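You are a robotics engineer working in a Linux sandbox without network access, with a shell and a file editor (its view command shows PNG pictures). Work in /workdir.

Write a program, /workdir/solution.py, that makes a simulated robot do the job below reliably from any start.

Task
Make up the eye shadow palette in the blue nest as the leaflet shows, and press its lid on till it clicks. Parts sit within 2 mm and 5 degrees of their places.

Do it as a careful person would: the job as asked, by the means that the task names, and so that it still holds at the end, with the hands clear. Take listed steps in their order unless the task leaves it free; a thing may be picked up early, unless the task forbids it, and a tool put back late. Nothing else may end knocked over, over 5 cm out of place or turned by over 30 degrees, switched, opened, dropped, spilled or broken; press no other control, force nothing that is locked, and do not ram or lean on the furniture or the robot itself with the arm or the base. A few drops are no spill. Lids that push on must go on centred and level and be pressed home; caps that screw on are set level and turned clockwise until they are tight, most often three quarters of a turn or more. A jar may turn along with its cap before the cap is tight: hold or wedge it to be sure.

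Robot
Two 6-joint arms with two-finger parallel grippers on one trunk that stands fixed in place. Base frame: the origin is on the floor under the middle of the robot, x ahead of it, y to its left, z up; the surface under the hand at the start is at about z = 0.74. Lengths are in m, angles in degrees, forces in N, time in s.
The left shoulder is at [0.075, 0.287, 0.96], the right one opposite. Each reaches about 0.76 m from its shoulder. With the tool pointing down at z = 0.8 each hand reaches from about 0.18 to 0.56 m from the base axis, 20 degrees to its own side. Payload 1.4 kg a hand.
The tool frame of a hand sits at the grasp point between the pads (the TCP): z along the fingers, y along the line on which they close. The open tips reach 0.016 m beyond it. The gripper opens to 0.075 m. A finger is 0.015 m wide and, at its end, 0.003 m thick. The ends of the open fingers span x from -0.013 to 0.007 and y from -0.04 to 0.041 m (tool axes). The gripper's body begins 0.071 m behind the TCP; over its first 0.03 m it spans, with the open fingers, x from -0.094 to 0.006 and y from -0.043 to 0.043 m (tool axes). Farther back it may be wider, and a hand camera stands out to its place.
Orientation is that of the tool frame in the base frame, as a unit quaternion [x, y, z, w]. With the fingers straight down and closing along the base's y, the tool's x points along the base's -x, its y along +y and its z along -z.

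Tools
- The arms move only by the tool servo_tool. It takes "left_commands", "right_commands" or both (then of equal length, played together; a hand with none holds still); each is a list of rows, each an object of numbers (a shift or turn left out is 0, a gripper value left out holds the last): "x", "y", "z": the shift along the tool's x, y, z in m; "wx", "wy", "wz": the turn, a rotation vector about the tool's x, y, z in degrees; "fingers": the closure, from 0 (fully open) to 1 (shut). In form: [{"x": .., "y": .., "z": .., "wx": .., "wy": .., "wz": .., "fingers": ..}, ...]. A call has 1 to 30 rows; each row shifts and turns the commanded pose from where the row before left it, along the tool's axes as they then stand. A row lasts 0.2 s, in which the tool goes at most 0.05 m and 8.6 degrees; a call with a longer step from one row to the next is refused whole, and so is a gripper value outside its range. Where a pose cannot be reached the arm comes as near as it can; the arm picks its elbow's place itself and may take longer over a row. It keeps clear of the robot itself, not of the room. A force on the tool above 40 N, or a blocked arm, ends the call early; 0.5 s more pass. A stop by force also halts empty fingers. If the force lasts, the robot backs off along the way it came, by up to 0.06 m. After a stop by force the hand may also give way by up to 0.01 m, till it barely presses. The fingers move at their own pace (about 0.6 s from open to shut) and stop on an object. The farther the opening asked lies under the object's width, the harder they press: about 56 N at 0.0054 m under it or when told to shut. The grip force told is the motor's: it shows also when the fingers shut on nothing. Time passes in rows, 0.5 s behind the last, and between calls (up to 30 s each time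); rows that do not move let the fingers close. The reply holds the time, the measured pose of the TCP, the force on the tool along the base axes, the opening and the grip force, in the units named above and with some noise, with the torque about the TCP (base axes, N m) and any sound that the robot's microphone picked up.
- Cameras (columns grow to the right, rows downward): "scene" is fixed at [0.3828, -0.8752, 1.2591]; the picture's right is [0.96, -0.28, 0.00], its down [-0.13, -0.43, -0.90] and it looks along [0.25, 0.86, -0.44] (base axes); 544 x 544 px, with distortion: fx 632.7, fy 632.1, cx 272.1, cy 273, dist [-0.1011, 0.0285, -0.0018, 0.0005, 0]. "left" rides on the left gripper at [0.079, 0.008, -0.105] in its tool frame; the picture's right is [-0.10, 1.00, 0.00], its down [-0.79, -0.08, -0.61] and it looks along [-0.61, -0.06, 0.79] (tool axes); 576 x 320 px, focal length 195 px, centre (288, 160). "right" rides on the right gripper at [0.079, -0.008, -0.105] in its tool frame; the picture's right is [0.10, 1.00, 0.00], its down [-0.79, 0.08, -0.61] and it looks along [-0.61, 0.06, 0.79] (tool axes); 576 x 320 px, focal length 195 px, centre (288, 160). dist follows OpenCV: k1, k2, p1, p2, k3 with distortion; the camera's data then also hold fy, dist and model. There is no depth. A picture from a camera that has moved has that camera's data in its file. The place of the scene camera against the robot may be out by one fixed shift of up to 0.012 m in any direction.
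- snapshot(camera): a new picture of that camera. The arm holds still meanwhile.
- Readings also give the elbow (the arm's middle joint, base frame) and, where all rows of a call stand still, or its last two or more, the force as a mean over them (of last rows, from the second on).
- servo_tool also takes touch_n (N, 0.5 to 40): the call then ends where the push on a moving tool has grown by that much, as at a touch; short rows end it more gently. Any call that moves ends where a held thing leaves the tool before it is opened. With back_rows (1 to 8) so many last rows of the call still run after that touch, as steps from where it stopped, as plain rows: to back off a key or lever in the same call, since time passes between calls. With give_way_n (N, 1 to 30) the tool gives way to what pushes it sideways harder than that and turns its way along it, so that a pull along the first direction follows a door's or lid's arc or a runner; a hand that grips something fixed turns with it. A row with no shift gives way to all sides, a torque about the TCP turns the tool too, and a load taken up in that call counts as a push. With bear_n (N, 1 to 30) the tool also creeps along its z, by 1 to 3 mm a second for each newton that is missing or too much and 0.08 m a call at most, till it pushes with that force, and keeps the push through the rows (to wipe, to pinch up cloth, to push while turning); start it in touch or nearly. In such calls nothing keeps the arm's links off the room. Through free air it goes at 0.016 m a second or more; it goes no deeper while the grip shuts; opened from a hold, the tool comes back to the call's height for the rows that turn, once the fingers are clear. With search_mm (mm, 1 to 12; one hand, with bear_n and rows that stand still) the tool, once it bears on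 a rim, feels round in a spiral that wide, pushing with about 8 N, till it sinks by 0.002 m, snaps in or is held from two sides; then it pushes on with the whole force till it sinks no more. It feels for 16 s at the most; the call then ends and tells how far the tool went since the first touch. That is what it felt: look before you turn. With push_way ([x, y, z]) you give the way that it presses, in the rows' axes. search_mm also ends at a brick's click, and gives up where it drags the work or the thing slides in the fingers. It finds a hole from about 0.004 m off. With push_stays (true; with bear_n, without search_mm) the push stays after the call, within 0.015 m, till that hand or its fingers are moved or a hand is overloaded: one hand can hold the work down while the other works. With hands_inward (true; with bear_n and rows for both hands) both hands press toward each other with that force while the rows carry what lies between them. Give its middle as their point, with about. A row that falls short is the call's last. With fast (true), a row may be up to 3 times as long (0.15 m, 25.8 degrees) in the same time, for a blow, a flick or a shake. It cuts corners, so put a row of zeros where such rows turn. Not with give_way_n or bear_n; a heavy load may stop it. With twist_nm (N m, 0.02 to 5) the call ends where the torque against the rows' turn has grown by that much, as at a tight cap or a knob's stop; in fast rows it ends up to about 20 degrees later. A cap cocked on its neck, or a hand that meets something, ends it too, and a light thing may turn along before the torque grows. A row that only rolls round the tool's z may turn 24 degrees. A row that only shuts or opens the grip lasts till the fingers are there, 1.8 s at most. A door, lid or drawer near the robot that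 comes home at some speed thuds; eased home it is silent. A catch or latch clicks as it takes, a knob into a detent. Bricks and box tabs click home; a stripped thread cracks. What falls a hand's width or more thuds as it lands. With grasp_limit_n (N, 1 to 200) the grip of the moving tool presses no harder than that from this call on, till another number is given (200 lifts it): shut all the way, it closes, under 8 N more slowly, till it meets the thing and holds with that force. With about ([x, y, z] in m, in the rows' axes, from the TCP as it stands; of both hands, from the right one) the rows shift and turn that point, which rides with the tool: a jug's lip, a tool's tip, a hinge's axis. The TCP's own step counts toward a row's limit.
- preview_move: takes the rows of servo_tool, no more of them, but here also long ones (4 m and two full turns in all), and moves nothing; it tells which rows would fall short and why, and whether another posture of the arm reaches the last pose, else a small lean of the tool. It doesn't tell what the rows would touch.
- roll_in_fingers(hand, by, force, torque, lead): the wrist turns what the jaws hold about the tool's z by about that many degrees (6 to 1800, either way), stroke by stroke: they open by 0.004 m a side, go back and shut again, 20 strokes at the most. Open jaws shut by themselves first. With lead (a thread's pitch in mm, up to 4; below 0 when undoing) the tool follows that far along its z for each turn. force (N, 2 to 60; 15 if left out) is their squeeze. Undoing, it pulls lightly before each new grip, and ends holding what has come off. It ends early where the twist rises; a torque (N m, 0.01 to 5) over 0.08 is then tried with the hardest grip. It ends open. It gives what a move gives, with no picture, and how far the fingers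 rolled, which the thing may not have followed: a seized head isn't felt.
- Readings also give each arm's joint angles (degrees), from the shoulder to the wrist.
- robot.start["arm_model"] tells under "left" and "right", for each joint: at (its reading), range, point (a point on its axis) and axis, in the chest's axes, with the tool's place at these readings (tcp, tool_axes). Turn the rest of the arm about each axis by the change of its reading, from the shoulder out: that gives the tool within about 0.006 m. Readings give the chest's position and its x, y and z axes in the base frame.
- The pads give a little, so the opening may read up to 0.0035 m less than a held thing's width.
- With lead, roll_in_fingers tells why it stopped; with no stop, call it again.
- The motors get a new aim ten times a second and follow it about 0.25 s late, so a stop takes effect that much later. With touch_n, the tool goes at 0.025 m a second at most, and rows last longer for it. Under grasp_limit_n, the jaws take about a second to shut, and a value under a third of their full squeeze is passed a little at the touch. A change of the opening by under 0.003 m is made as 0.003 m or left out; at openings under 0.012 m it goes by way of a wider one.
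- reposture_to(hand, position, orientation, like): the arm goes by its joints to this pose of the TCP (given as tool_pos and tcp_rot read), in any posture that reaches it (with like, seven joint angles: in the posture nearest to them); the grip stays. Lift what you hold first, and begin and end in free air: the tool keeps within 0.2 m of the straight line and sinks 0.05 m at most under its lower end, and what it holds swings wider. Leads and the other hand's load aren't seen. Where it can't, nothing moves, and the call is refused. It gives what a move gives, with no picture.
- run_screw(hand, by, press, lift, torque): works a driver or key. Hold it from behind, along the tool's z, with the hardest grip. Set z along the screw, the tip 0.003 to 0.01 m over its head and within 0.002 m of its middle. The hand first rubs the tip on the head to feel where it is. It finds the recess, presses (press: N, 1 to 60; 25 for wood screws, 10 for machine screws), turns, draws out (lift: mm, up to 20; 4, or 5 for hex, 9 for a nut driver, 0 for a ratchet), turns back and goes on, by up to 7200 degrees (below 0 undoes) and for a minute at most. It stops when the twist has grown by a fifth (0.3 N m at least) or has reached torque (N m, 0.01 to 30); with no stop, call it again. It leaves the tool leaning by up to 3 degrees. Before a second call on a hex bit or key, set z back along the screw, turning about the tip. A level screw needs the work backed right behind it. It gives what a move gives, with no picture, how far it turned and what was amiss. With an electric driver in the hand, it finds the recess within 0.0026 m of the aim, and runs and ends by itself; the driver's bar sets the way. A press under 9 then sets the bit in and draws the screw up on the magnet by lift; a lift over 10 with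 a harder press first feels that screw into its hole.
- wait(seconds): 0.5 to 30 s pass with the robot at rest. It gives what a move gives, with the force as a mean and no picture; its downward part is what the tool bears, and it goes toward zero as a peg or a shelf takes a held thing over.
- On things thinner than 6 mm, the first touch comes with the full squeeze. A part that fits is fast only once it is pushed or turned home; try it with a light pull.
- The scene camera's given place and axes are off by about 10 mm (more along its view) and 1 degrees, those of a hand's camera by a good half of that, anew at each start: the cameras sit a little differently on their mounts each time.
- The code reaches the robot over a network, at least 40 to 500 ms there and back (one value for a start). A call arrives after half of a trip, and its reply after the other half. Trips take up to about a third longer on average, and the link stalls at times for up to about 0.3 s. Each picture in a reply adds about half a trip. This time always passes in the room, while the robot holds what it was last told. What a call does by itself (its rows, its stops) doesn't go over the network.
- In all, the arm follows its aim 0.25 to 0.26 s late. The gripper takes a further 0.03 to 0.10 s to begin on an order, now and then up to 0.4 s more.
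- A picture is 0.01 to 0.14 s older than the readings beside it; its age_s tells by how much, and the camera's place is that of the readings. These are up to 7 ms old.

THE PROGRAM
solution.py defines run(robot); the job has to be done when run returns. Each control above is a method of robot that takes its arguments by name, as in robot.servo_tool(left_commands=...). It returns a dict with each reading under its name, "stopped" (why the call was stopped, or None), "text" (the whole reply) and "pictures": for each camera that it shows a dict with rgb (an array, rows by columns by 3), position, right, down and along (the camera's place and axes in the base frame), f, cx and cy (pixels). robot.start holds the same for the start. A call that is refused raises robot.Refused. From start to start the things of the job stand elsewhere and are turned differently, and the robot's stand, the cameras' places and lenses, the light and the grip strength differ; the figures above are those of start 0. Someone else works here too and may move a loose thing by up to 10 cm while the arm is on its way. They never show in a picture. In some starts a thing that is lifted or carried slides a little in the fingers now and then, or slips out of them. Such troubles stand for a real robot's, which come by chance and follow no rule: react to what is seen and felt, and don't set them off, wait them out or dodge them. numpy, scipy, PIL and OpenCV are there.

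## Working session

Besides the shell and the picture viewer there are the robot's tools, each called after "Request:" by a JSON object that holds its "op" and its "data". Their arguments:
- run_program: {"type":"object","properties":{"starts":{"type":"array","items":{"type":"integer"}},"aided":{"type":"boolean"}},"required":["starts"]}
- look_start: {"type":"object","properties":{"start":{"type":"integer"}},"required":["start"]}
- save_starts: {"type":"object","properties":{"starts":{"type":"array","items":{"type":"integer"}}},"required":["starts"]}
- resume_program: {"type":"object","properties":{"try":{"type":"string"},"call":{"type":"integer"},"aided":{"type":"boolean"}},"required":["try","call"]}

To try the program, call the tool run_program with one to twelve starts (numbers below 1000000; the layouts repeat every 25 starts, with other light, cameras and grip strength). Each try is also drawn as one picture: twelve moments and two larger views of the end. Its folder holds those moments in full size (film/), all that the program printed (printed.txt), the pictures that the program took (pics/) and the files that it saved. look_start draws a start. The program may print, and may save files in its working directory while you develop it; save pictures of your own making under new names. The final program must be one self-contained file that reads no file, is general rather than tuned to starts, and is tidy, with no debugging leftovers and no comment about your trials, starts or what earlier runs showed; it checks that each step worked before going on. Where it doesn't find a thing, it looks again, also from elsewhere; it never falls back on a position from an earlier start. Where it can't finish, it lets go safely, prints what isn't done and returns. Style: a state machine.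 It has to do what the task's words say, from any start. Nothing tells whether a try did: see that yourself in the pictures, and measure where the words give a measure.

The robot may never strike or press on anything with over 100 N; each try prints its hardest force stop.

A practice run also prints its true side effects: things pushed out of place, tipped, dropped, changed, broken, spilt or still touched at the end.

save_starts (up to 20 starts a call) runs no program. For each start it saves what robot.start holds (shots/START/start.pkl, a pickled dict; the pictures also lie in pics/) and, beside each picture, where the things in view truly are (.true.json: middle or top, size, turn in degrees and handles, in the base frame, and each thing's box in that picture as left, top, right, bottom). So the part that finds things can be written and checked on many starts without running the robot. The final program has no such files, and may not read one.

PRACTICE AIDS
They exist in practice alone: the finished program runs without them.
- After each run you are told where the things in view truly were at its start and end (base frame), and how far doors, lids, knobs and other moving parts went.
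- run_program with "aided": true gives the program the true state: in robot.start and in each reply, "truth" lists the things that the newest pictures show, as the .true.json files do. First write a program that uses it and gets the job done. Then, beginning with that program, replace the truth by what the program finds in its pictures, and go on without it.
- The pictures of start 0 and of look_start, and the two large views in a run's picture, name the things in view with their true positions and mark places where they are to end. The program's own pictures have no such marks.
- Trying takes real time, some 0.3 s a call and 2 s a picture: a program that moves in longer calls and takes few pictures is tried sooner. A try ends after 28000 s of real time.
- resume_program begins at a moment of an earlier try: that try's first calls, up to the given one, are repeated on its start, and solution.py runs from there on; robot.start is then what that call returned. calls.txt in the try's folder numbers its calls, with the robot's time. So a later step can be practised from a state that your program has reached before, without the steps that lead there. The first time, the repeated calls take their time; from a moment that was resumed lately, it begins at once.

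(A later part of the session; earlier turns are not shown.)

```bash
cd /workdir; cat src/g_find.py src/h_plan.py src/i_sight.py dev/tail.py dev/build.sh dev/stat.py
```

```text
# ---------------------------------------------------------------- finding things on the table

CELL = 2.0
AREA_X, AREA_Y = np.arange(170, 700, CELL), np.arange(-540, 560, CELL)


def from_above(view, camera, z, mask):
    """The picture laid out on the level z over the working area, and which cells it shows."""
    points = carry(inv(camera), np.stack(np.broadcast_arrays(AREA_X[:, None], AREA_Y[None, :], z), -1))
    uv = view.project(points)
    near = (points[..., 2] > 40) & (np.linalg.norm(points, axis=-1) < max(2.0 * (camera[2, 3] - z), 300))
    return view.colours(uv), view.shows(uv, mask) & near


def stencil(name, yaw, length, width, middle):
    """Weights that sum a likeness over a part of the thing's shape, less that over its surroundings."""
    reach = int((np.hypot(length, width) / 2 + abs(middle)) / CELL) + 6
    x, y = CELL * np.mgrid[-reach:reach + 1, -reach:reach + 1]
    c, s = np.cos(np.radians(yaw)), np.sin(np.radians(yaw))
    beyond = np.maximum(np.abs(c * x + s * y - middle) - length / 2, np.abs(c * y - s * x) - width / 2)
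    if name == "lid":
        inside, outside = np.abs(beyond + 2) < 4, (beyond < -9) | ((beyond > 5) & (beyond < 10))
    else:
        rim = 4 if name == "case" else 0
        inside, outside = (beyond <= 0) * (1 + rim * (beyond > -7)), (beyond > 2) & (beyond < 9)
    return (inside / inside.sum() - outside / outside.sum()).astype(np.float32)


def candidates(view, camera, name, mask, count=3):
    """Scores and poses (base frame) of the places that look like the thing, the likeliest first."""
    kind = KINDS[name]
    colours, shown = from_above(view, camera, kind.stand, mask)
    marks = APPLICATOR_MARKS if name == "applicator" else [(kind.likeness, kind.length, kind.width, 0)]
    yaws, scores = np.arange(0, 180, 10.0 if kind.small else 5.0), 1.0
    for likeness, *shape in marks:
        like = (likeness(colours) * shown).astype(np.float32)
        scores = np.minimum(scores, [cv2.filter2D(like, -1, stencil(name, yaw, *shape), borderType=cv2.BORDER_CONSTANT) for yaw in yaws])
    best, places = scores.max(0), []
    while len(places) < count and best.max() > 0.1:
        i, j = np.unravel_index(best.argmax(), best.shape)
        places.append((float(best[i, j]), flat(AREA_X[i], AREA_Y[j], kind.stand, yaws[scores[:, i, j].argmax()])))
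        best[max(i - 15, 0):i + 16, max(j - 15, 0):j + 16] = 0
    return places


def colour_at(view, T, points):
    return np.median(view.colours(view.project(carry(T, points))[None])[0], axis=0)


def shade_of(colour):
    shade = max(SHADES, key=lambda shade: likeness_to(shade)(colour))
    return shade if likeness_to(shade)(colour) > 0.02 else None


def has_colours(view, T, name, mask):
    """Whether a pan, the applicator or the nest's colour strip shows its own colours at this pose."""
    if name in SHADES:
        return shade_of(colour_at(view, T, np.vstack([rectangle(12, 15), rectangle(5, 6)]))) == name
    if name == "applicator":
        tips = [colour_at(view, T, rectangle(6, 2, x, z=-1)) for x in (-36, 36)]
        return all(0.07 < warmth(tip) < 0.3 and tip.mean() > 120 for tip in tips)
    if name == "nest":
        swatches = {shade: rectangle(10, 6, x, STRIP_Y) for shade, x in COLUMNS.items()}
        matches = [shade_of(colour_at(view, T, points)) == shade for shade, points in swatches.items()
                   if view.shows(view.project(carry(T, points)), mask).all()]
        return 2 * sum(matches) >= len(matches)
    return True


def best_fit(view, name, guess, cov, mask):
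    """Fits a thing; one with a row of like marks is also tried one mark farther to each side."""
    slips = (0, -26, 26) if name in ("nest", "insert") and cov[0, 0] > 5 ** 2 else (0,)
    fits = [fit(view, KINDS[name].model, guess, cov, mask, shift(slip)) for slip in slips]
    return max(fits, key=lambda found: found.share * found.count)


def in_frame(view, T, name):
    corners = carry(T, KINDS[name].corners[:4])
    return bool(view.shows(view.project(corners), 0 * view.hidden, -4).all())


def confirm(view, camera, name, mask, place):
    """The guesses and fits by which the picture shows the whole thing near this place."""
    kind = KINDS[name]
    for turn in (0, 90) if kind.small else (0,) if len(kind.turns) > 1 else (0, 180):
        guess = inv(camera) @ place @ rz(turn)
        cov = spread(2, 2, 1, 3, 3, 8) if kind.small else spread(7, 3, 1, 3, 3, 3)
        found = best_fit(view, name, guess, cov + along_ray(guess, 8 if kind.small else 12), mask)
        if found.good(0.82 if kind.small or name == "insert" else 0.72, 14 if kind.small else 30):
            whole = len(Trace(view, kind.model, found.T, 0 * mask).uv)
            if found.count > 0.5 * whole and in_frame(view, found.T, name) and has_colours(view, found.T, name, mask):
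                yield guess, found

# ---------------------------------------------------------------- choosing grips and viewpoints


def strain(arm, tool, least=4.0):
    """A cost for working at this tool pose: nothing with room in all joints, endless with less than the least."""
    room = trunk_gap(tool) / 2
    for up in (25, 0):
        if room >= least:
            room = min(room, leeway(arm.joints(shift(z=up) @ tool)))
    return np.inf if room < least else max(0.0, 18 - room) ** 2 / 10


Grip = collections.namedtuple("Grip", "cost tool span across cant key")


def make_grip(kind, heading, lean, cant, back):
    """A way to hold a part: what speaks against it, and the tool's pose in the part's frame.

    The tool leans about the line on which the fingers close and cants across it. A long part is
    held somewhat back from its middle, so that the hand's camera sees both of its ends.
    """
    across = heading % 180 == 0
    span = kind.width if across else kind.length
    depth = max(kind.bite, 3.2 + span / 2 * abs(np.sin(np.radians(cant)))) - 5.5 * abs(np.sin(np.radians(lean)))
    tool = rz(heading) @ shift(-back, 0, -depth) @ DOWN @ rx(cant) @ ry(-lean) @ inv(TIP)
    cost = lean ** 2 / 50 + abs(cant) * 2 + cant ** 2 / 4 + 3 * (not across) + max(back - 14, 0) / 3
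    return Grip(cost, tool, span, across, cant, (heading, lean, cant, back))


@functools.lru_cache(None)
def grips_for(name):
    kind = KINDS[name]
    headings = (0, 90, 180, 270) if kind.small else (0, 180)
    steepest = 18 if name == "lid" else 6 if kind.length > 100 else 0
    backs = (14, 22, 30) if kind.length > 100 else (0,)
    grips = itertools.product(headings, (0, -8, 8, 16, 22, 28, 34), range(-steepest, steepest + 1, 2), backs)
    return [make_grip(kind, *grip) for grip in grips]


Plan = collections.namedtuple("Plan", "cost arm grip goal")
NO_PLAN = Plan(np.inf, None, None, None)


def holds(arms, name, poses):
    """The ways in which the part can be held at one of these poses, the cheapest first."""
    ways = itertools.product(arms, grips_for(name), poses)
    plans = (Plan(grip.cost + strain(arm, T @ grip.tool), arm, grip, T) for arm, grip, T in ways)
    return sorted((plan for plan in plans if plan.cost < np.inf), key=lambda plan: plan.cost)


def best_carry(picks, goals, limit=np.inf):
    """The cheapest of the picks whose grip also reaches one of the goals."""
    best = NO_PLAN
    for pick, goal in itertools.product(picks, goals):
        if pick.cost >= min(best.cost, limit):
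            break
        cost = pick.cost + strain(pick.arm, goal @ pick.grip.tool)
        if cost < best.cost:
            best = pick._replace(cost=cost, goal=goal)
    return best


def best_detour(picks, placings, spots):
    """The cheapest way to carry a part by way of one of the spots, where it is taken anew."""
    best = NO_PLAN
    for spot in spots if picks and placings else ():
        first = best_carry(picks[:30], [spot], best.cost - placings[0].cost)
        second = best_carry(placings[:30], [spot], best.cost - first.cost) if first.arm else NO_PLAN
        if first.cost + second.cost < best.cost:
            best = first._replace(cost=first.cost + second.cost)
    return best


def vantage(arm, points, nearest, anew=False):
    """The cost and the tool pose for seeing the points clear of the fingers and their load; anew, from another side."""
    best, heading = (np.inf, None), yaw_of(arm.tool @ DOWN)
    aim = np.array([0.55, -0.33, 0.77] if arm.load and not arm.load.kind.small else [0, -0.37, 0.93])
    for distance, turn, lean in itertools.product(nearest * np.array([1, 1.25, 1.55]), range(-180, 180, 20), (0, -12, 12, 24, 36)):
        tool = rz(heading + turn) @ DOWN @ ry(-lean)
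        tool[:3, 3] = points.mean(0) - carry(tool @ arm.mount, distance * aim)
        if max(abs(tool[1, 3]), abs((tool @ arm.mount)[1, 3])) > 440 or (tool @ TIP)[2, 3] < TRAVEL_HEIGHT:
            continue
        x, y, z = carry(inv(tool @ arm.mount), points).T
        outside = np.maximum(np.abs(y / z + 0.45) - 0.32, 0) + np.maximum(np.abs(x / z) - 1.3, 0)
        turning = max(0, 120 - abs(turn)) / 3 if anew else turn ** 2 / 3000
        cost = strain(arm, tool) + 25 * outside.sum() + 18 * distance / nearest + turning + lean ** 2 / 100
        if cost < best[0]:
            best = (cost, tool)
    return best

# ---------------------------------------------------------------- keeping track of things by sight

NEW_GRIP = spread(2.5, 0.3, 0.2, 0.7, 1.0, 1.0)
SAME_GRIP = spread(2.0, 0.15, 0.2, 0.4, 0.7, 0.25)
AFTER_SLIP = spread(3, 0.5, 4, 3, 9, 2)


class Load:
    """A part in the fingers, with its pose T in the tool's frame."""

    def __init__(self, name, T):
        self.name, self.kind = name, KINDS[name]
        self.T = self.prior = T
        self.doubt = NEW_GRIP

    def sighting(self, view, mount, doubt):
        """The fit of the part in the picture, and the pose that follows from it within this doubt."""
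        guess, cov = inv(mount) @ self.prior, moved_spread(doubt, rz(90 * (abs(self.T[1, 0]) > 0.7)))
        found = fit(view, self.kind.model, guess, 2 * cov + spread(*[0.5] * 6) + along_ray(guess, 4 * self.kind.small))
        TRACE(view, "held", self.name, guess, found)
        if not found.good(0.6, 7):
            return found, self.T
        information, pull = evidence(self.kind, found)
        return found, self.prior @ from_vector(np.linalg.solve(np.linalg.inv(cov) + information, pull))

    def refresh(self, view, mount):
        """Refines the pose from the hand's picture; tells whether the part shows in the fingers."""
        found, self.T = self.sighting(view, mount, self.doubt if self.kind.thin else NEW_GRIP + spread(0, 0.5, 1, 3, 1, 0))
        if found.share < 0.75:
            slipped, T = self.sighting(view, mount, AFTER_SLIP)
            if slipped.good(max(0.7, found.share + 0.25), 7):
                found, self.T, self.prior = slipped, T, T
        if self.doubt is NEW_GRIP or not self.kind.thin:
            self.prior, self.doubt = self.T, SAME_GRIP
        return found.good(0.6, 7)

    def move_along_ray(self, tool, mount, drop):
        """Shifts the pose along the camera's line of sight, by as much as lowers it by drop."""
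        ray = self.T[:3, 3] - mount[:3, 3]
        self.T = self.prior = shift(*ray * drop / -(tool[2, :3] @ ray)) @ self.T


class Sight:
    """Feeds the hands' pictures into the world's filter."""

    def __init__(self, world):
        self.world, self.levelled = world, set()

    def mask_for(self, arm, view, name):
        """What hides the thing from this hand, or could be taken for it."""
        world, eye = self.world, inv(arm.camera)
        top = world.pose(name)[2, 3] if world.knows(name) else np.inf
        higher = [other for other in PARTS[:-1] if world.knows(other) and world.pose(other)[2, 3] > top + 2]
        shapes = [carry(eye @ world.pose(other), KINDS[other].corners) for other in higher]
        if name in SHADES and not world.knows(name) and world.knows("nest"):
            shapes.append(carry(eye @ world.pose("nest"), rectangle(32, 27, COLUMNS[name], STRIP_Y)))
        if arm.load and arm.load.name != "lid":
            shapes.append(carry(inv(arm.mount) @ arm.load.T, arm.load.kind.corners))
        return view.cover([shape for shape in shapes if shape[:, 2].min() > 10], 1)

    def track(self, arm, view, name):
        """Refines a known thing's pose from the picture; tells whether it showed there."""
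        world, kind = self.world, KINDS[name]
        guess = inv(arm.camera) @ world.pose(name)
        if guess[2, 3] < 30 or norm(guess[:3, 3]) > 380:
            return False
        H = world.sensitivity(arm.side, arm.q, name)
        cov = 2 * H @ world.cov @ H.T + spread(0.7, 0.7, 0.7, 0.4, 0.4, 0.5) + along_ray(guess, 4 * kind.small)
        mask = self.mask_for(arm, view, name)
        found = best_fit(view, name, guess, cov, mask)
        TRACE(view, name, name, guess, found)
        if not found.good(0.55 if kind.small else 0.65, 10 if kind.length < 100 else 30):
            return False
        if name == "nest" and not has_colours(view, found.T, name, mask):
            return False
        world.update(H, *evidence(kind, found))
        self.settle(name)
        return True

    def settle(self, name):
        """Once a thing's height is well known, pins it to the stand or the floor that it evidently lies on."""
        world, kind = self.world, KINDS[name]
        T = world.pose(name)
        if name in self.levelled or name in world.nested or world.spread_of(name)[2, 2] > 2.6 ** 2 or tilt_of(T) > 5:
            return
        if name != "nest" and (not world.knows("nest") or world.over_nest(name, T)):
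            return
        for z, sigma in ((kind.stand, 0.2), (TABLE + 1.5 + kind.height, 1.5)):
            if abs(T[2, 3] - z) < 4.5:
                world.pin(name, flat(T[0, 3], T[1, 3], z, yaw_of(T)), spread(100, 100, sigma, 0.1, 0.1, 100))
                self.levelled.add(name)
                return

    def felt_floor(self, arm, name):
        """Takes it as known that the fingertips rest on the floor beside the thing, if that can be."""
        world, kind = self.world, KINDS[name]
        above = world.pose(name)[2, 3] - arm.lowest_tip(arm.tool)
        error = min((kind.stand - TRAY_FLOOR - above, kind.height - above), key=abs)
        print("  felt", round(above, 1), round(error, 1))  # DEV
        if abs(error) > 6:
            return False
        information = np.diag([0, 0, 0.15 ** -2, 0, 0, 0])
        world.update(world.sensitivity(arm.side, arm.q, name), information, information @ (0, 0, error, 0, 0, 0))
        return True

    def lose(self, name):
        self.world.forget(name)
        self.levelled.discard(name)

    def discover(self, arm, view, name):
        """Looks for an unknown thing all over the picture; gives the places that deserve a closer look."""
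        world, mask = self.world, self.mask_for(arm, view, name)
        if name != "nest" and not world.knows("nest"):
            return []
        places = candidates(view, arm.camera, name, mask)
        for k, (score, place) in enumerate(places):
            ray = (arm.camera - place)[:3, 3]
            raised = shift(*ray * (PALETTE_TOP - place[2, 3]) / ray[2]) @ place
            if name != "nest" and world.over_nest(name, raised):
                places[k] = score, raised
        sightings = [sighting for _, place in places for sighting in confirm(view, arm.camera, name, mask, place)]
        if not sightings:
            return [place for score, place in places if score > max(0.15, 0.5 * places[0][0])]
        guess, found = max(sightings, key=lambda sighting: sighting[1].share)
        doubt = spread(50, 50, 0.1, 0.05, 0.05, 30) if name == "nest" else spread(50, 50, 7, 4, 4, 30)
        world.put(name, arm.camera @ guess, doubt)
        world.update(world.sensitivity(arm.side, arm.q, name), *evidence(KINDS[name], found))
        TRACE(view, name, name, guess, found)
        return []

    def observe(self, arm, names=KINDS):
        """Takes a picture and refines the known things in it; gives the picture and the things that showed."""
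        view = arm.look()
        seen = {arm.load.name} if arm.load and arm.load.refresh(view, arm.mount) else set()
        return view, seen | {name for name in names if self.world.knows(name) and self.track(arm, view, name)}

# ---- dev tail
import pickle as _pk, traceback as _tb
np.set_printoptions(precision=1, suppress=True, linewidth=170)
_LOG = []
import builtins as _bi
_OUT = open('dev.txt', 'w')
def print(*a):
    _bi.print(*a, file=_OUT, flush=True)
    if not str(a[0]).startswith((' ', '[')): _bi.print(*[str(x)[-300:] for x in a])
_look = Arm.look
def _l(self):
    v = _look(self); _LOG.append(dict(side=self.side, rgb=np.clip(v.rgb, 0, 255).astype('u1'), hidden=v.hidden, cam=self.camera, mount=self.mount, q=self.q, opening=self.opening, fits=[], state=_STATE[0], truth=_TRUTH[0], call=_N[0])); return v
Arm.look = _l
_STATE = ['']; _TRUTH = [None]; _N = [0]
def TRACE(view, name, kind, guess, found):
    _LOG[-1]['fits'].append((name, kind, guess, found.T, found.share, found.count, found.cov))
class _R:
    def __init__(s, r): s._r = r; s.start = r.start; s.Refused = r.Refused
    def __getattr__(s, n):
        def f(**k):
            o = getattr(s._r, n)(**k); _N[0] += 1
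            if n == 'snapshot': _TRUTH[0] = [t for t in o.get('truth', []) if 'palette' in t['name'] or 'shadow' in t['name']]
            if o.get('stopped'): print('   STOP', _N[0], o['stopped'])
            for line in o.get('text', '').split('\n'):
                if 'sound' in line.lower() or 'heard' in line.lower() or 'short' in line: print('   SOUND', _N[0], line[:300])
            return o
        return f
def _wrap(name):
    fn = getattr(Job, name)
    def g(self, *a):
        _STATE[0] = name + ' ' + str(self.wanted if name == 'search' else self.part); print('[%s c%d p%d]' % (_STATE[0], _N[0], len(_LOG))); return fn(self, *a)
    setattr(Job, name, g)
for _n in list(Job.__dict__):
    if _n in STATES_: _wrap(_n)
_run = run
def run(robot):
    try: _run(_R(robot))
    except Exception: print(_tb.format_exc())
    _pk.dump(_LOG, open('log.pkl', 'wb'))
#!/bin/bash
# build.sh [final]  : concatenates src into solution.py (with dev tail unless final)
cd /workdir
if [ "$1" = final ]; then cat src/*.py | grep -v -e 'TRACE(' -e '# DEV' | python dev/strip.py > solution.py
else (cat src/*.py; echo "STATES_='survey search approach grasp bring put_aside inspect press finish give_up'.split()"; cat dev/tail.py; [ -n "$1" ] && cat "$1") > solution.py; fi
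python -c "import ast;ast.parse(open('solution.py').read())"
import sys,glob,re,collections,numpy as np
np.set_printoptions(precision=1,suppress=True,linewidth=170)
def vec(l): return np.array(re.findall(r'-?\d+\.?\d*(?:e-?\d+)?',l[l.index('['):l.index(']')]),float)
for f in sorted(glob.glob(f'/workdir/runs/{sys.argv[1]}*/dev.txt')):
    t=open(f).read().split('\n');part=None;c=collections.OrderedDict();msg=[]
    for l in t:
        if l.startswith('['):
            s,p=l[1:].split()[:2]
            if s not in('search','survey'): part=p
            c.setdefault(part,collections.Counter())[s[:3].upper()]+=1
        elif l.startswith('  ') and not l.startswith('   '): c.setdefault(part,collections.Counter())[l.split()[0]]+=1
        elif l.startswith('   STOP') or l.startswith('   SOUND'): msg.append(l.strip()[:75])
        elif l and not l.startswith(' '): msg.append(l[:100])
    print(f.split('/')[3],' '.join(f"{str(p)[:4]}:"+''.join(f'{ch}{k[n]}' for n,ch in (('SEA','S'),('APP','A'),('off','o'),('GRA','g'),('PUT','P'),('down','d'),('INS','I'),('PRE','p')) if k[n]>(0 if ch in 'SP' else 1)) for p,k in c.items()))
    for m in msg:
        if 'heard: snap' not in m: print('     ',m)
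    if len(sys.argv)>2:
        for key in sys.argv[2:]:
            v=np.array([vec(l) for l in t if l.strip().startswith(key+' ')]);print('   ',key,len(v),v.mean(0),v.std(0))
```

```bash
cd /workdir; ls runs/036_start18; grep -n "" runs/036_start18/dev.txt | tail -50; cat dev/v.py
```

```text
calls.txt
dev.txt
film
film.png
log.pkl
pics
printed.txt
solution.py
162:[inspect applicator c315 p128]
163:  lies  cream [ 0.7  0.5 -0.4  0.9  0.1 -0.2]
164:  lies  pink [ 0.4  0.4 -0.6 -0.9 -0.7 -0.3]
165:  lies  gold [ 0.  -0.1 -0.7 -0.1 -0.5 -0.4]
166:  lies  brown [ 0.3 -0.2 -0.7  0.  -1.1 -0.2]
167:  lies  purple [-0.1  0.2 -1.1 -0.2 -0.8 -0.5]
168:  lies  green [ 0.8 -0.1 -1.2  0.1  1.2 -0.3]
169:  lies  applicator [ 0.4  1.6 -2.8 -0.3 -0.  -0.3]
170:  lies  cream [ 0.7  0.5 -0.4  0.9  0.1 -0.2]
171:  lies  pink [ 0.4  0.4 -0.6 -0.9 -0.7 -0.3]
172:  lies  gold [ 0.  -0.1 -0.7 -0.1 -0.5 -0.4]
173:  lies  brown [ 0.3 -0.2 -0.6  0.  -1.1 -0.2]
174:  lies  purple [-0.2  0.2 -1.  -0.2 -0.8 -0.4]
175:  lies  green [ 0.8 -0.2 -0.8  0.1  1.2 -0.3]
176:  lies  applicator [ 0.4  1.6 -2.4 -0.3 -0.1 -0.3]
177:[search lid c320 p131]
178:  plan left 29 True (0, 28, 4, 14) [462.6   5.5]
179:[approach lid c325 p133]
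180:  off [-1.6 -0.8  0.2  0.2 -0.3 -0.5] 0.7
181:[grasp lid c332 p136]
182:  width 55.2 24.4
183:  rise [1.9 1.3 0.9]
184:[bring lid c337 p137]
185:[search nest c339 p138]
186:[bring lid c378 p157]
187:[search nest c380 p158]
188:[bring lid c420 p178]
189:[search nest c422 p179]
190:[bring lid c444 p190]
191:[search nest c446 p191]
192:[bring lid c464 p200]
193:[search nest c466 p201]
194:[bring lid c482 p209]
195:[search nest c484 p210]
196:[bring lid c502 p219]
197:[search nest c504 p220]
198:[bring lid c520 p228]
199:[search nest c522 p229]
200:[bring lid c540 p238]
201:[search nest c542 p239]
202:[bring lid c564 p250]
203:[search nest c566 p251]
204:[bring lid c609 p272]
205:[search nest c611 p273]
206:[bring lid c633 p284]
207:[search nest c635 p285]
208:Stopped: too many tries to find what is needed for the lid
209:[give_up lid c635 p285]
210:Not done: lid, pressing the lid on
211:[finish lid c641 p287]
# v.py run pics(comma/range) [scale] [box] [cols] [gamma] : overlay of logged fits
from dbg import *
def getlog(run): return pickle.load(open(glob.glob(f'/workdir/runs/{run}*/log.pkl')[0],'rb'))
def mkview(e):
    v=View(dict(rgb=e['rgb'],f=194.7,cx=288,cy=160));v.hidden=e['hidden'];return v
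if __name__=='__main__':
    L=getlog(sys.argv[1]);ks=[]
    for p in sys.argv[2].split(','):
        a=list(map(int,p.split('-')));ks+=list(range(a[0],a[-1]+1))
    sc=int(sys.argv[3]) if len(sys.argv)>3 else 1
    box=tuple(map(int,sys.argv[4].split(','))) if len(sys.argv)>4 and sys.argv[4]!='-' else None
    ims=[]
    for k in ks:
        e=L[k];v=mkview(e);print(k,e['state'],e['side'],' '.join(f'{f[0]}:{f[4]:.2f}/{f[5]}' for f in e['fits'] if f[5] or f[0]=='held'))
        items=[(KINDS[f[1]].model,f[3],None) for f in e['fits'] if f[5] and not os.environ.get('RAW')]
        im=draw(v,items,sc,box,float(sys.argv[6]) if len(sys.argv)>6 else .8).copy();cv2.putText(im,str(k),(4,16),0,.6,(255,0,255),2);ims.append(im)
    sheet(ims,int(sys.argv[5]) if len(sys.argv)>5 else 3)
```

```bash
cd /workdir; cat runs/036_start20/dev.txt | head -150
```

```text
[survey None c0 p0]
[search nest c0 p0]
[survey None c6 p3]
[search insert c6 p3]
[survey None c8 p4]
[search applicator c8 p4]
[survey None c18 p9]
[search case c23 p11]
  plan left 1 True (180, 8, 0, 14) [411.5 -52.4]
[approach case c27 p13]
  off [ 0.9 -0.4  1.1  0.  -0.  -0.1] -1.2
  off [ 0.3  0.2 -0.2  0.1 -0.1  0.1] 0.1
[grasp case c36 p17]
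  width 55.0 26.7
  rise [ 0.3 -0.1 -0.6]
[bring case c41 p18]
  in hand [-0.4 -0.1  0.4 -0.1  0.2 -0. ]
  down  [-0.8 -0.4  0.5 -0.3  0.4  0. ] 1.2 [0. 0. 0.]
[inspect case c49 p21]
  lies  case [-0.8 -0.3  1.4  0.3  0.   0. ]
  lies  case [-0.8 -0.3  1.4  0.3  0.   0. ]
  plan left 1 True (0, 0, 0, 14) [412.  -53.2]
[approach insert c50 p22]
  off [-0.2 -0.5 -0.6  0.2 -0.2 -0.1] 0.6
[grasp insert c57 p25]
  width 47.4 22.1
  rise [ 0.1 -0.5  0.6]
[bring insert c62 p26]
  in hand [-0.3  0.1  1.8  0.3 -0.   0.1]
  down  [-0.2  0.2  0.2  0.3  0.1  0.2] 0.4 [0. 0. 0.]
   STOP 70 stopped in row 3 (left hand): the force on the tool passed its limit at 40 N (the readings are from after the stop); the commanded pose is now the measured one
[inspect insert c70 p29]
  lies  insert [-0.5 -0.4 -0.   0.2  0.1  0.2]
  lies  insert [-0.5 -0.4 -0.   0.2  0.1  0.2]
  plan right 2 True (0, -8, 0, 0) [350.1 -73. ]
[approach cream c71 p30]
  felt 14.3 1.7
  off [-0.8 -2.5 -2.4  0.3  0.1 -0. ] 2.3
  off [-1.1 -0.7 -0.4  0.3 -0.1 -0.1] 0.2
[grasp cream c83 p35]
  width 25.1 26.8
  rise [2.1 0.2 0. ]
[bring cream c88 p36]
  in hand [ 1.1 -0.1  0.2 -0.3  0.1 -0.3]
  gauge [-0.5 15.9  4.8  0.1 -0.1  0.1]
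  down  [-0.8  1.   2.6  0.2  0.4 -0.1] 2.7 [-0.2 -0.3 -0.1]
  down  [ 0.1 -0.4  0.9  0.3 -0.1 -0. ] 1.0 [ 0.2 -0.8 -0. ]
[inspect cream c101 p41]
  lies  cream [-0.2 -0.3 -0.9  0.   0.6 -0.2]
  lies  cream [-0.2 -0.3 -0.9  0.   0.6 -0.2]
  plan right 0 True (0, 0, 0, 0) [372.1 -63.2]
[approach pink c102 p42]
  felt 14.9 1.1
  off [-1.2 -0.6 -0.1 -0.  -0.1 -0.1] 0.1
[grasp pink c111 p46]
  width 25.0 26.6
  rise [ 1.3  0.4 -0.4]
[bring pink c116 p47]
  in hand [ 0.5 -0.   0.6 -0.2  6.3  0.2]
  gauge [ 0.8 15.7  4.5  0.1 -0.4 -0. ]
  down  [-1.   0.2  0.4 -0.2 -0.4 -0.2] 0.5 [-1.3 -0.2  0. ]
[inspect pink c126 p51]
  lies  pink [-0.4 -0.5 -1.   0.4  0.5  0.8]
  lies  pink [-0.4 -0.5 -1.   0.4  0.5  0.8]
  plan right 0 True (180, 0, 0, 0) [395.9 -53.1]
[approach gold c127 p52]
  felt 14.3 1.7
  off [-0.3 -0.  -1.  -0.1  0.1  0.1] 1.0
  off [-0.5  1.2  0.5 -0.1 -0.1  0.3] -0.5
[grasp gold c138 p57]
  width 25.3 26.8
  rise [ 0.8 -1.1 -0.8]
[bring gold c143 p58]
  in hand [ 0.4  0.1  0.4  0.6  5.5 -0.1]
  gauge [ 0.3 13.9  5.   0.2 -0.7 -0.1]
  down  [-1.6  1.9  3.6 -0.1 -0.5 -0. ] 3.7 [-1.3  1.2  0.1]
  down  [ 1.1  0.1  1.5 -0.  -0.9  0.1] 1.7 [-0.6  0.4  0.1]
[inspect gold c156 p63]
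  lies  gold [ 0.   0.  -0.6  0.4  1.2  0. ]
  lies  gold [ 0.   0.  -0.6  0.4  1.2  0. ]
[search brown c157 p64]
  plan right 0 True (0, 0, 0, 0) [419.5 -42.4]
[approach brown c161 p66]
  felt 14.2 1.8
  off [-0.2  1.7  1.3 -0.4  0.  -0. ] -1.3
  off [ 0.   0.9  0.2 -0.1 -0.1  0.1] -0.2
[grasp brown c172 p71]
  width 25.3 27.7
  rise [-1.4 -0.2 -2.8]
  off [ 0.4 -1.8 -2.8  0.4  0.   0.2] 2.8
  off [ 0.5  0.6  1.  -0.1 -0.  -0.1] -1.0
[grasp brown c181 p73]
  width 25.3 27.8
  rise [-0.5 -0.7 -2.4]
  off [ 0.4 -0.   1.2  0.   0.  -0. ] -1.2
  off [ 0.4  0.1 -0.7 -0.1 -0.  -0. ] 0.7
[grasp brown c190 p75]
  width 25.3 27.3
  rise [-0.3 -0.6 -0.7]
[bring brown c195 p76]
  in hand [-1.5  0.  -0.   0.1  5.7  0.1]
  gauge [-0.5 13.5  2.7 -0.2 -0.3 -0. ]
  down  [-0.1  0.2  3.  -0.3 -0.2 -0.1] 3.1 [0.9 1.6 0. ]
  down  [ 0.4  0.1  3.1 -0.3 -0.2  0.1] 3.2 [1.  1.5 0.1]
  down  [ 0.5 -1.2  3.1 -0.2 -0.3  0.1] 3.2 [0.8 1.5 0. ]
  down  [-0.7 -2.1  3.5 -0.4 -0.3 -0.1] 3.7 [ 0.6  1.9 -0. ]
  down  [ 0.5 -1.2  3.1 -0.2 -0.1 -0.1] 3.2 [0.9 2.6 0. ]
  down  [-0.5 -1.1  3.  -0.2 -0.3  0. ] 3.1 [0.7 3.1 0. ]
  down  [ 0.7 -1.   3.  -0.2 -0.4  0. ] 3.1 [0.9 3.5 0. ]
  down  [ 1.5 -1.1  3.1 -0.1 -0.5  0.2] 3.2 [0.7 3.8 0. ]
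  down  [-0.2 -0.4  3.  -0.1 -0.5 -0.1] 3.1 [ 0.1  4.2 -0. ]
  down  [-1.  -1.2  2.9 -0.2 -0.2  0.2] 3.0 [ 0.2  4.3 -0. ]
  down  [-0.2 -1.   2.9 -0.2 -0.2 -0.1] 3.0 [ 0.6  4.8 -0.1]
  down  [ 1.  -1.2  3.1 -0.1 -0.5  0.1] 3.2 [ 0.6  5.  -0. ]
  down  [ 1.1 -1.9  3.5 -0.3 -0.6 -0.1] 3.7 [ 0.3  5.  -0.1]
[put_aside brown c227 p92]
  spot [ 440. -240.] 0
[inspect brown c233 p94]
  lies  case [-0.1 -0.2  1.1  0.5 -0.2  0.4]
  lies  insert [-0.5 -0.7 -0.3  0.4  0.1  0. ]
  lies  cream [ 0.5 -0.1 -1.2  1.  -0.6  0.2]
  lies  pink [-0.3 -0.5 -1.   0.4 -0.1  0.4]
  lies  gold [ 0.4 -0.  -1.5 -0.8  0.  -0.1]
  plan right 0 True (0, 0, 0, 0) [419.4 -42.3]
[approach brown c240 p98]
[search brown c242 p99]
  plan right 0 True (0, 0, 0, 0) [419.6 -42.2]
[approach brown c246 p101]
  felt 7.5 -0.5
  off [-8.5  0.6 -8.8 -0.4 -1.7 -0.3] 8.8
  off [-7.6  0.8 -4.9 -0.2 -1.2  0.2] 4.9
  off [-4.9  1.  -4.8  0.  -1.   0. ] 4.8
  off [-2.7  0.6 -2.8  0.  -0.8 -0.2] 2.8
  off [-2.1  0.4 -1.8 -0.  -0.6 -0.3] 1.8
  off [-1.4  0.5 -0.3  0.  -0.1 -0.2] 0.3
[grasp brown c265 p110]
  width 25.0 21.8
  rise [1.9 0.4 0.2]
[bring brown c270 p111]
  in hand [ 0.8 -0.1  0.5 -0.3  7.   0.1]
  gauge [-10.6  11.8   5.6  -0.5   1.1   0.1]
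  down  [-9.3  4.7  3.6 -0.2  1.5  0.2] 3.9 [ 5.   2.8 -0.1]
  down  [-9.5  1.8  3.7 -0.   1.3  0.1] 4.0 [ 5.   0.7 -0.1]
  down  [-9.   0.1  3.9 -0.   1.3  0.4] 4.1 [ 5.   0.1 -0.2]
  down  [-10.7  -0.7   3.8  -0.1   1.5  -0.1] 4.1 [ 5.   0.1 -0.3]
  down  [-9.5 -0.7  3.8 -0.3  1.6 -0.1] 4.2 [ 5.   0.3 -0.3]
  down  [-8.4 -0.8  3.7 -0.3  1.5 -0.2] 4.1 [ 5.   0.5 -0.2]
  down  [-10.1  -1.3   3.6  -0.4   1.7  -0. ] 4.0 [ 5.   0.8 -0.2]
  down  [-7.3 -0.9  3.5 -0.3  1.3  0.1] 3.8 [ 5.   1.2 -0.1]
  down  [-7.5 -0.8  3.5 -0.2  1.2  0. ] 3.7 [ 5.   1.6 -0.2]
```

```bash
cd /workdir/dev; python v.py 036_start18 136,137,156,157 2 - 2
```

```text
136 grasp lid left held:0.92/335
137 bring lid left held:0.79/288 nest:0.87/302 case:0.72/105 insert:0.98/120 cream:0.84/52 pink:1.00/42 gold:1.00/32 brown:0.67/20 purple:1.00/20 green:1.00/18 applicator:0.56/32
156 search nest left held:0.90/330 nest:0.86/197
157 bring lid left held:0.81/294 nest:0.88/307 case:0.89/99 insert:0.99/122 cream:0.69/40 pink:1.00/43 gold:1.00/33 brown:0.69/20 purple:1.00/21 green:1.00/18 applicator:0.71/39
```

View /tmp/a.png

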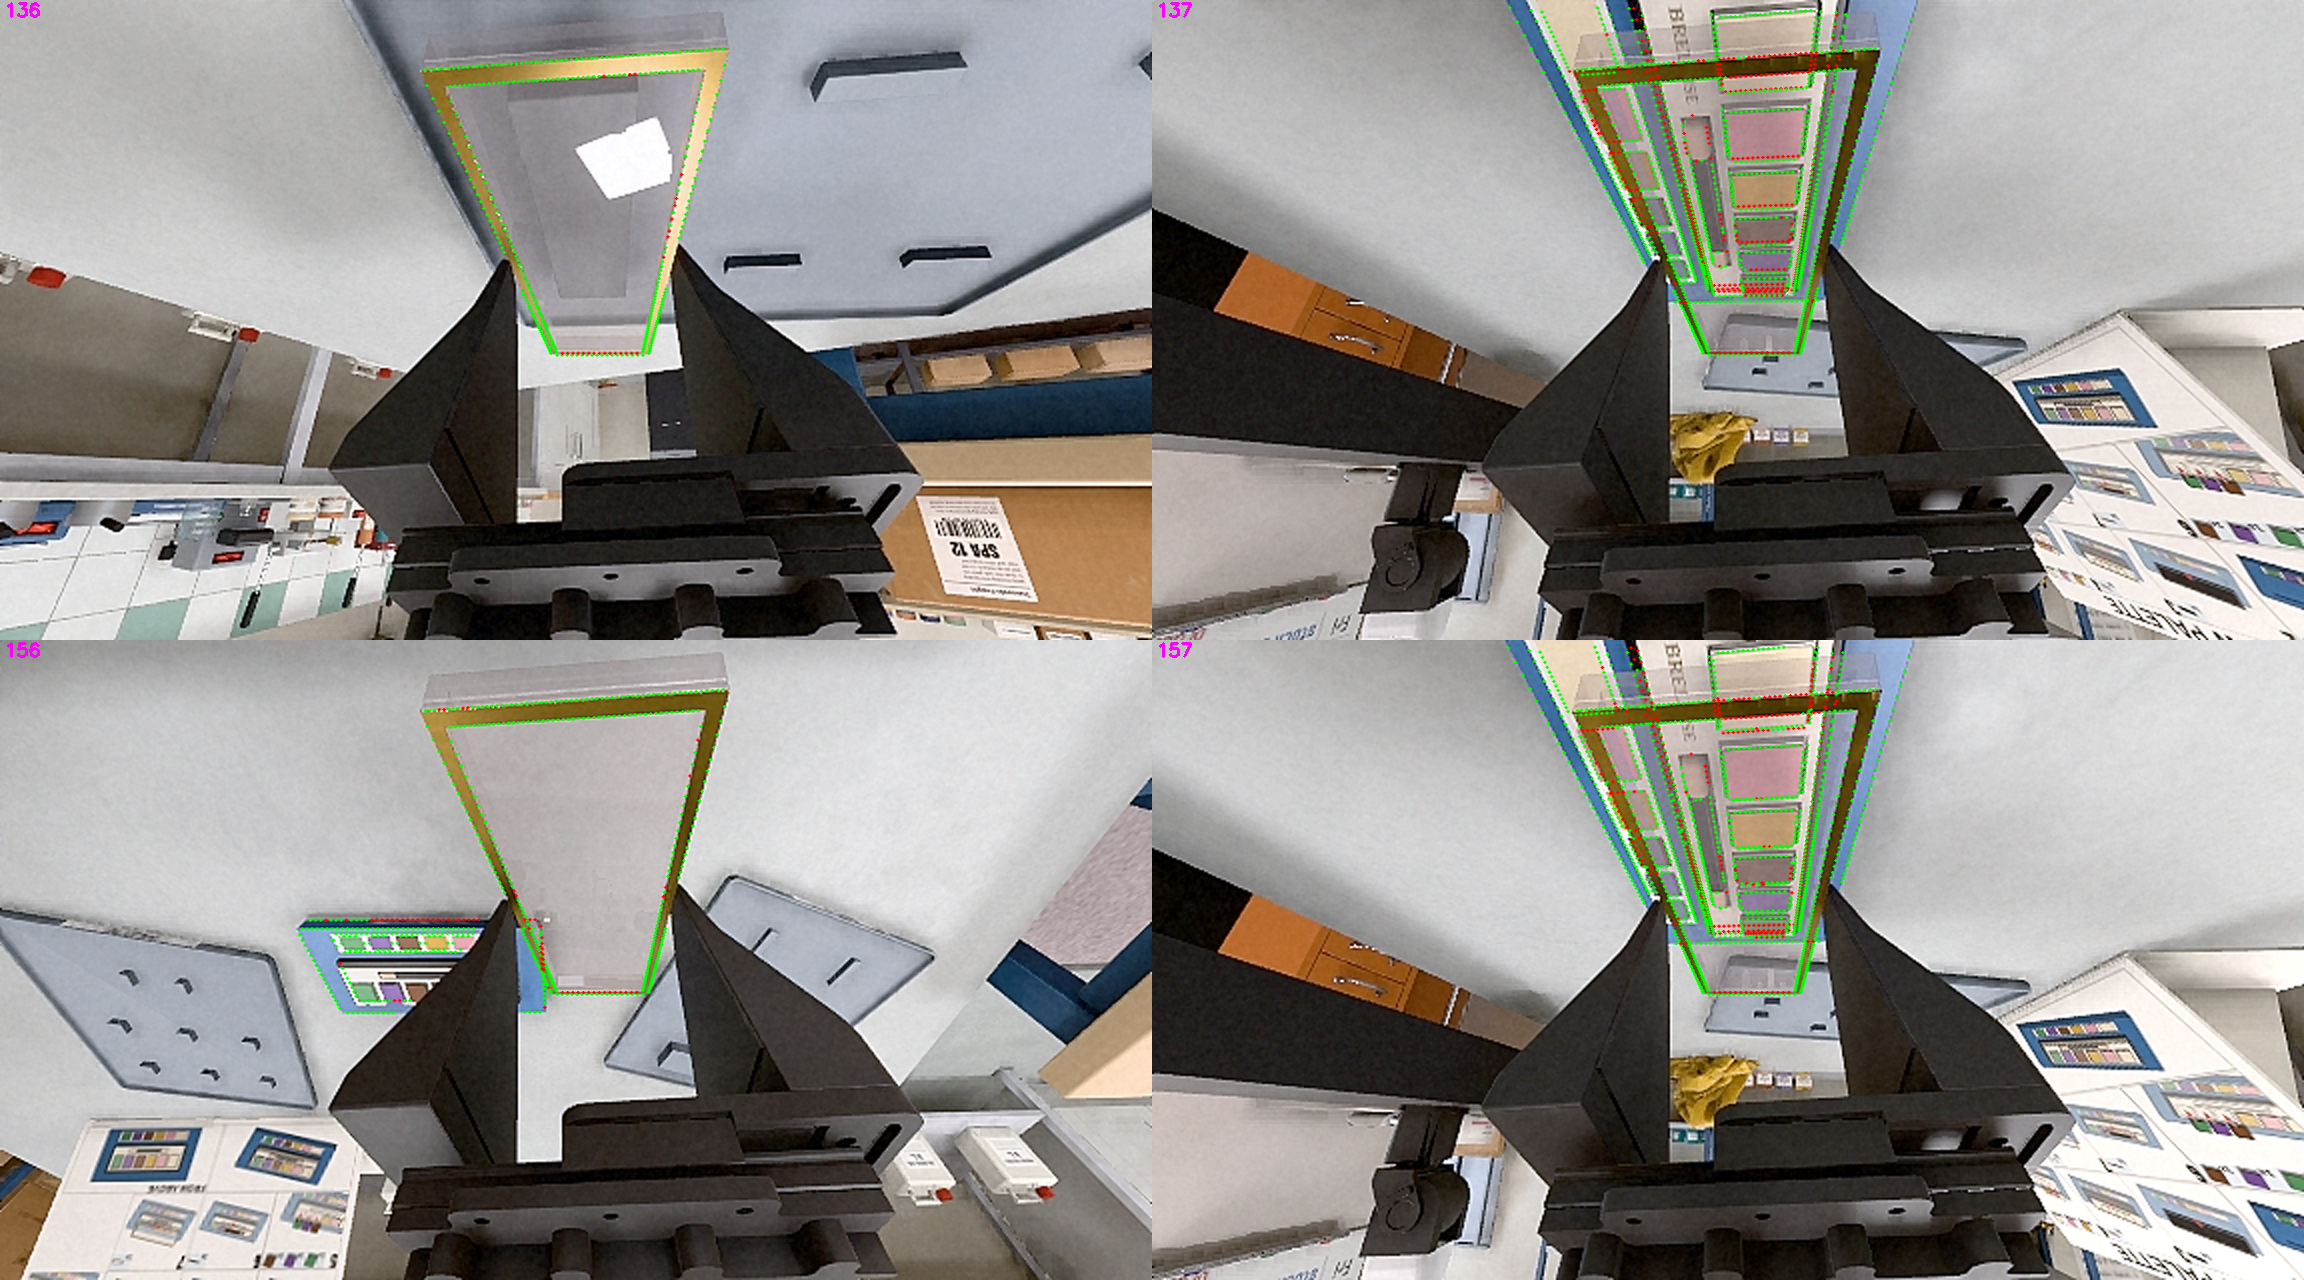

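```bash
cd /workdir/dev; python v.py 036_start20 70,72,74,75,77,78,79,80,84 3 188,70,200,150 3; sed -n 150,260p ../runs/036_start20/dev.txt
```

```text
70 approach brown right brown:1.00/37 purple:1.00/66 applicator:0.95/56
72 grasp brown right brown:0.98/36 purple:1.00/66 applicator:0.90/55
74 grasp brown right brown:0.94/35 purple:1.00/66 applicator:0.90/59
75 grasp brown right held:0.87/21
77 bring brown right held:1.00/24 nest:0.99/418 case:0.75/94 insert:0.93/177 cream:1.00/50 pink:1.00/57 gold:1.00/44
78 bring brown right held:0.91/22 nest:0.99/394 case:0.69/85 insert:0.90/175 cream:1.00/51 pink:1.00/63 gold:1.00/46
79 bring brown right held:0.91/22 nest:0.99/384 case:0.99/73 insert:0.96/149 cream:1.00/52 pink:1.00/63 gold:0.98/45
80 bring brown right held:0.96/23 nest:1.00/386 case:1.00/73 insert:0.97/151 cream:1.00/52 pink:1.00/63 gold:1.00/46
84 bring brown right held:0.96/23 nest:1.00/384 case:1.00/74 insert:0.97/150 cream:1.00/52 pink:1.00/62 gold:1.00/46
  down  [-7.5 -0.8  3.5 -0.2  1.2  0. ] 3.7 [ 5.   1.6 -0.2]
  down  [-9.3 -1.   3.4 -0.3  1.3 -0.1] 3.7 [ 5.   1.8 -0.2]
  down  [-9.  -0.7  3.3 -0.4  1.4  0. ] 3.7 [ 5.   2.2 -0.2]
  down  [-8.8 -0.4  3.4 -0.3  1.4  0.1] 3.7 [ 5.   2.4 -0.2]
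  down  [-8.2 -0.1  3.3 -0.3  1.3  0.1] 3.6 [ 5.   2.6 -0.2]
[put_aside brown c304 p127]
  spot [ 440. -240.] 0
[inspect brown c310 p129]
  lies  case [ 0.2  0.1 -0.1  1.6 -0.   0.4]
  lies  insert [-0.1 -0.7 -0.6  0.3 -0.1 -0.1]
  lies  cream [ 0.6 -0.  -1.1  1.  -1.2 -0.2]
  lies  pink [-0.2 -0.5 -1.  -0.1 -0.1  0.3]
  lies  gold [ 0.4  0.3 -1.3 -1.   0.2  0.2]
  plan right 0 True (0, 0, 0, 0) [419.7 -42.6]
[approach brown c317 p133]
  felt 6.5 0.5
  off [ 0.1  0.6  0.4  0.  -0.1  0.1] -0.4
[grasp brown c326 p137]
  width 25.3 26.6
  rise [ 0.1 -0.6 -1.2]
[bring brown c331 p138]
  in hand [-0.5 -0.  -1.1 -0.1  6.5  0. ]
  gauge [-3.4 15.5  5.1 -0.2  0.4 -0.1]
  down  [-1.5  1.7  3.5 -0.1  0.3  0.1] 3.6 [ 1.6 -0.1  0.1]
  down  [ 1.1 -0.6  2.1 -0.3  0.  -0. ] 2.1 [ 2.2 -0.8  0.1]
[inspect brown c343 p143]
  lies  brown [-0.3 -0.5 -1.1  0.1  1.4  0. ]
  lies  brown [-0.3 -0.5 -1.1  0.1  1.4  0. ]
  plan right 1 True (0, 8, 0, 0) [444.1 -32.8]
[approach purple c344 p144]
  felt 14.8 1.2
[search purple c353 p148]
  plan right 1 True (0, 0, 0, 0) [443.9 -32.9]
[approach purple c355 p149]
[search purple c357 p150]
  plan right 1 True (0, 0, 0, 0) [443.7 -33. ]
[approach purple c359 p151]
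[search purple c361 p152]
  plan right 1 True (0, 0, 0, 0) [443.6 -33. ]
[approach purple c363 p153]
[search purple c365 p154]
  plan right 1 True (0, 0, 0, 0) [443.5 -33. ]
[approach purple c367 p155]
[search purple c369 p156]
  plan right 1 True (0, 0, 0, 0) [443.5 -33.1]
[approach purple c371 p157]
[search purple c373 p158]
  plan right 1 True (0, 0, 0, 0) [443.4 -33.1]
[approach purple c375 p159]
[search purple c377 p160]
  plan right 1 True (0, 0, 0, 0) [443.4 -33.1]
[approach purple c379 p161]
[search purple c381 p162]
  plan right 1 True (0, 0, 0, 0) [443.3 -33.1]
[approach purple c383 p163]
[search purple c385 p164]
  plan right 1 True (0, 0, 0, 0) [443.3 -33.1]
[approach purple c387 p165]
[search purple c389 p166]
  plan right 1 True (180, 0, 0, 0) [443.3 -33.1]
[approach purple c391 p167]
[search purple c393 p168]
  plan right 1 True (0, 0, 0, 0) [443.3 -33.2]
[approach purple c395 p169]
[search purple c397 p170]
Stopped: too many tries to reach the purple
[give_up purple c399 p171]
Not done: purple, green, applicator, lid, pressing the lid on
[finish purple c399 p171]
```

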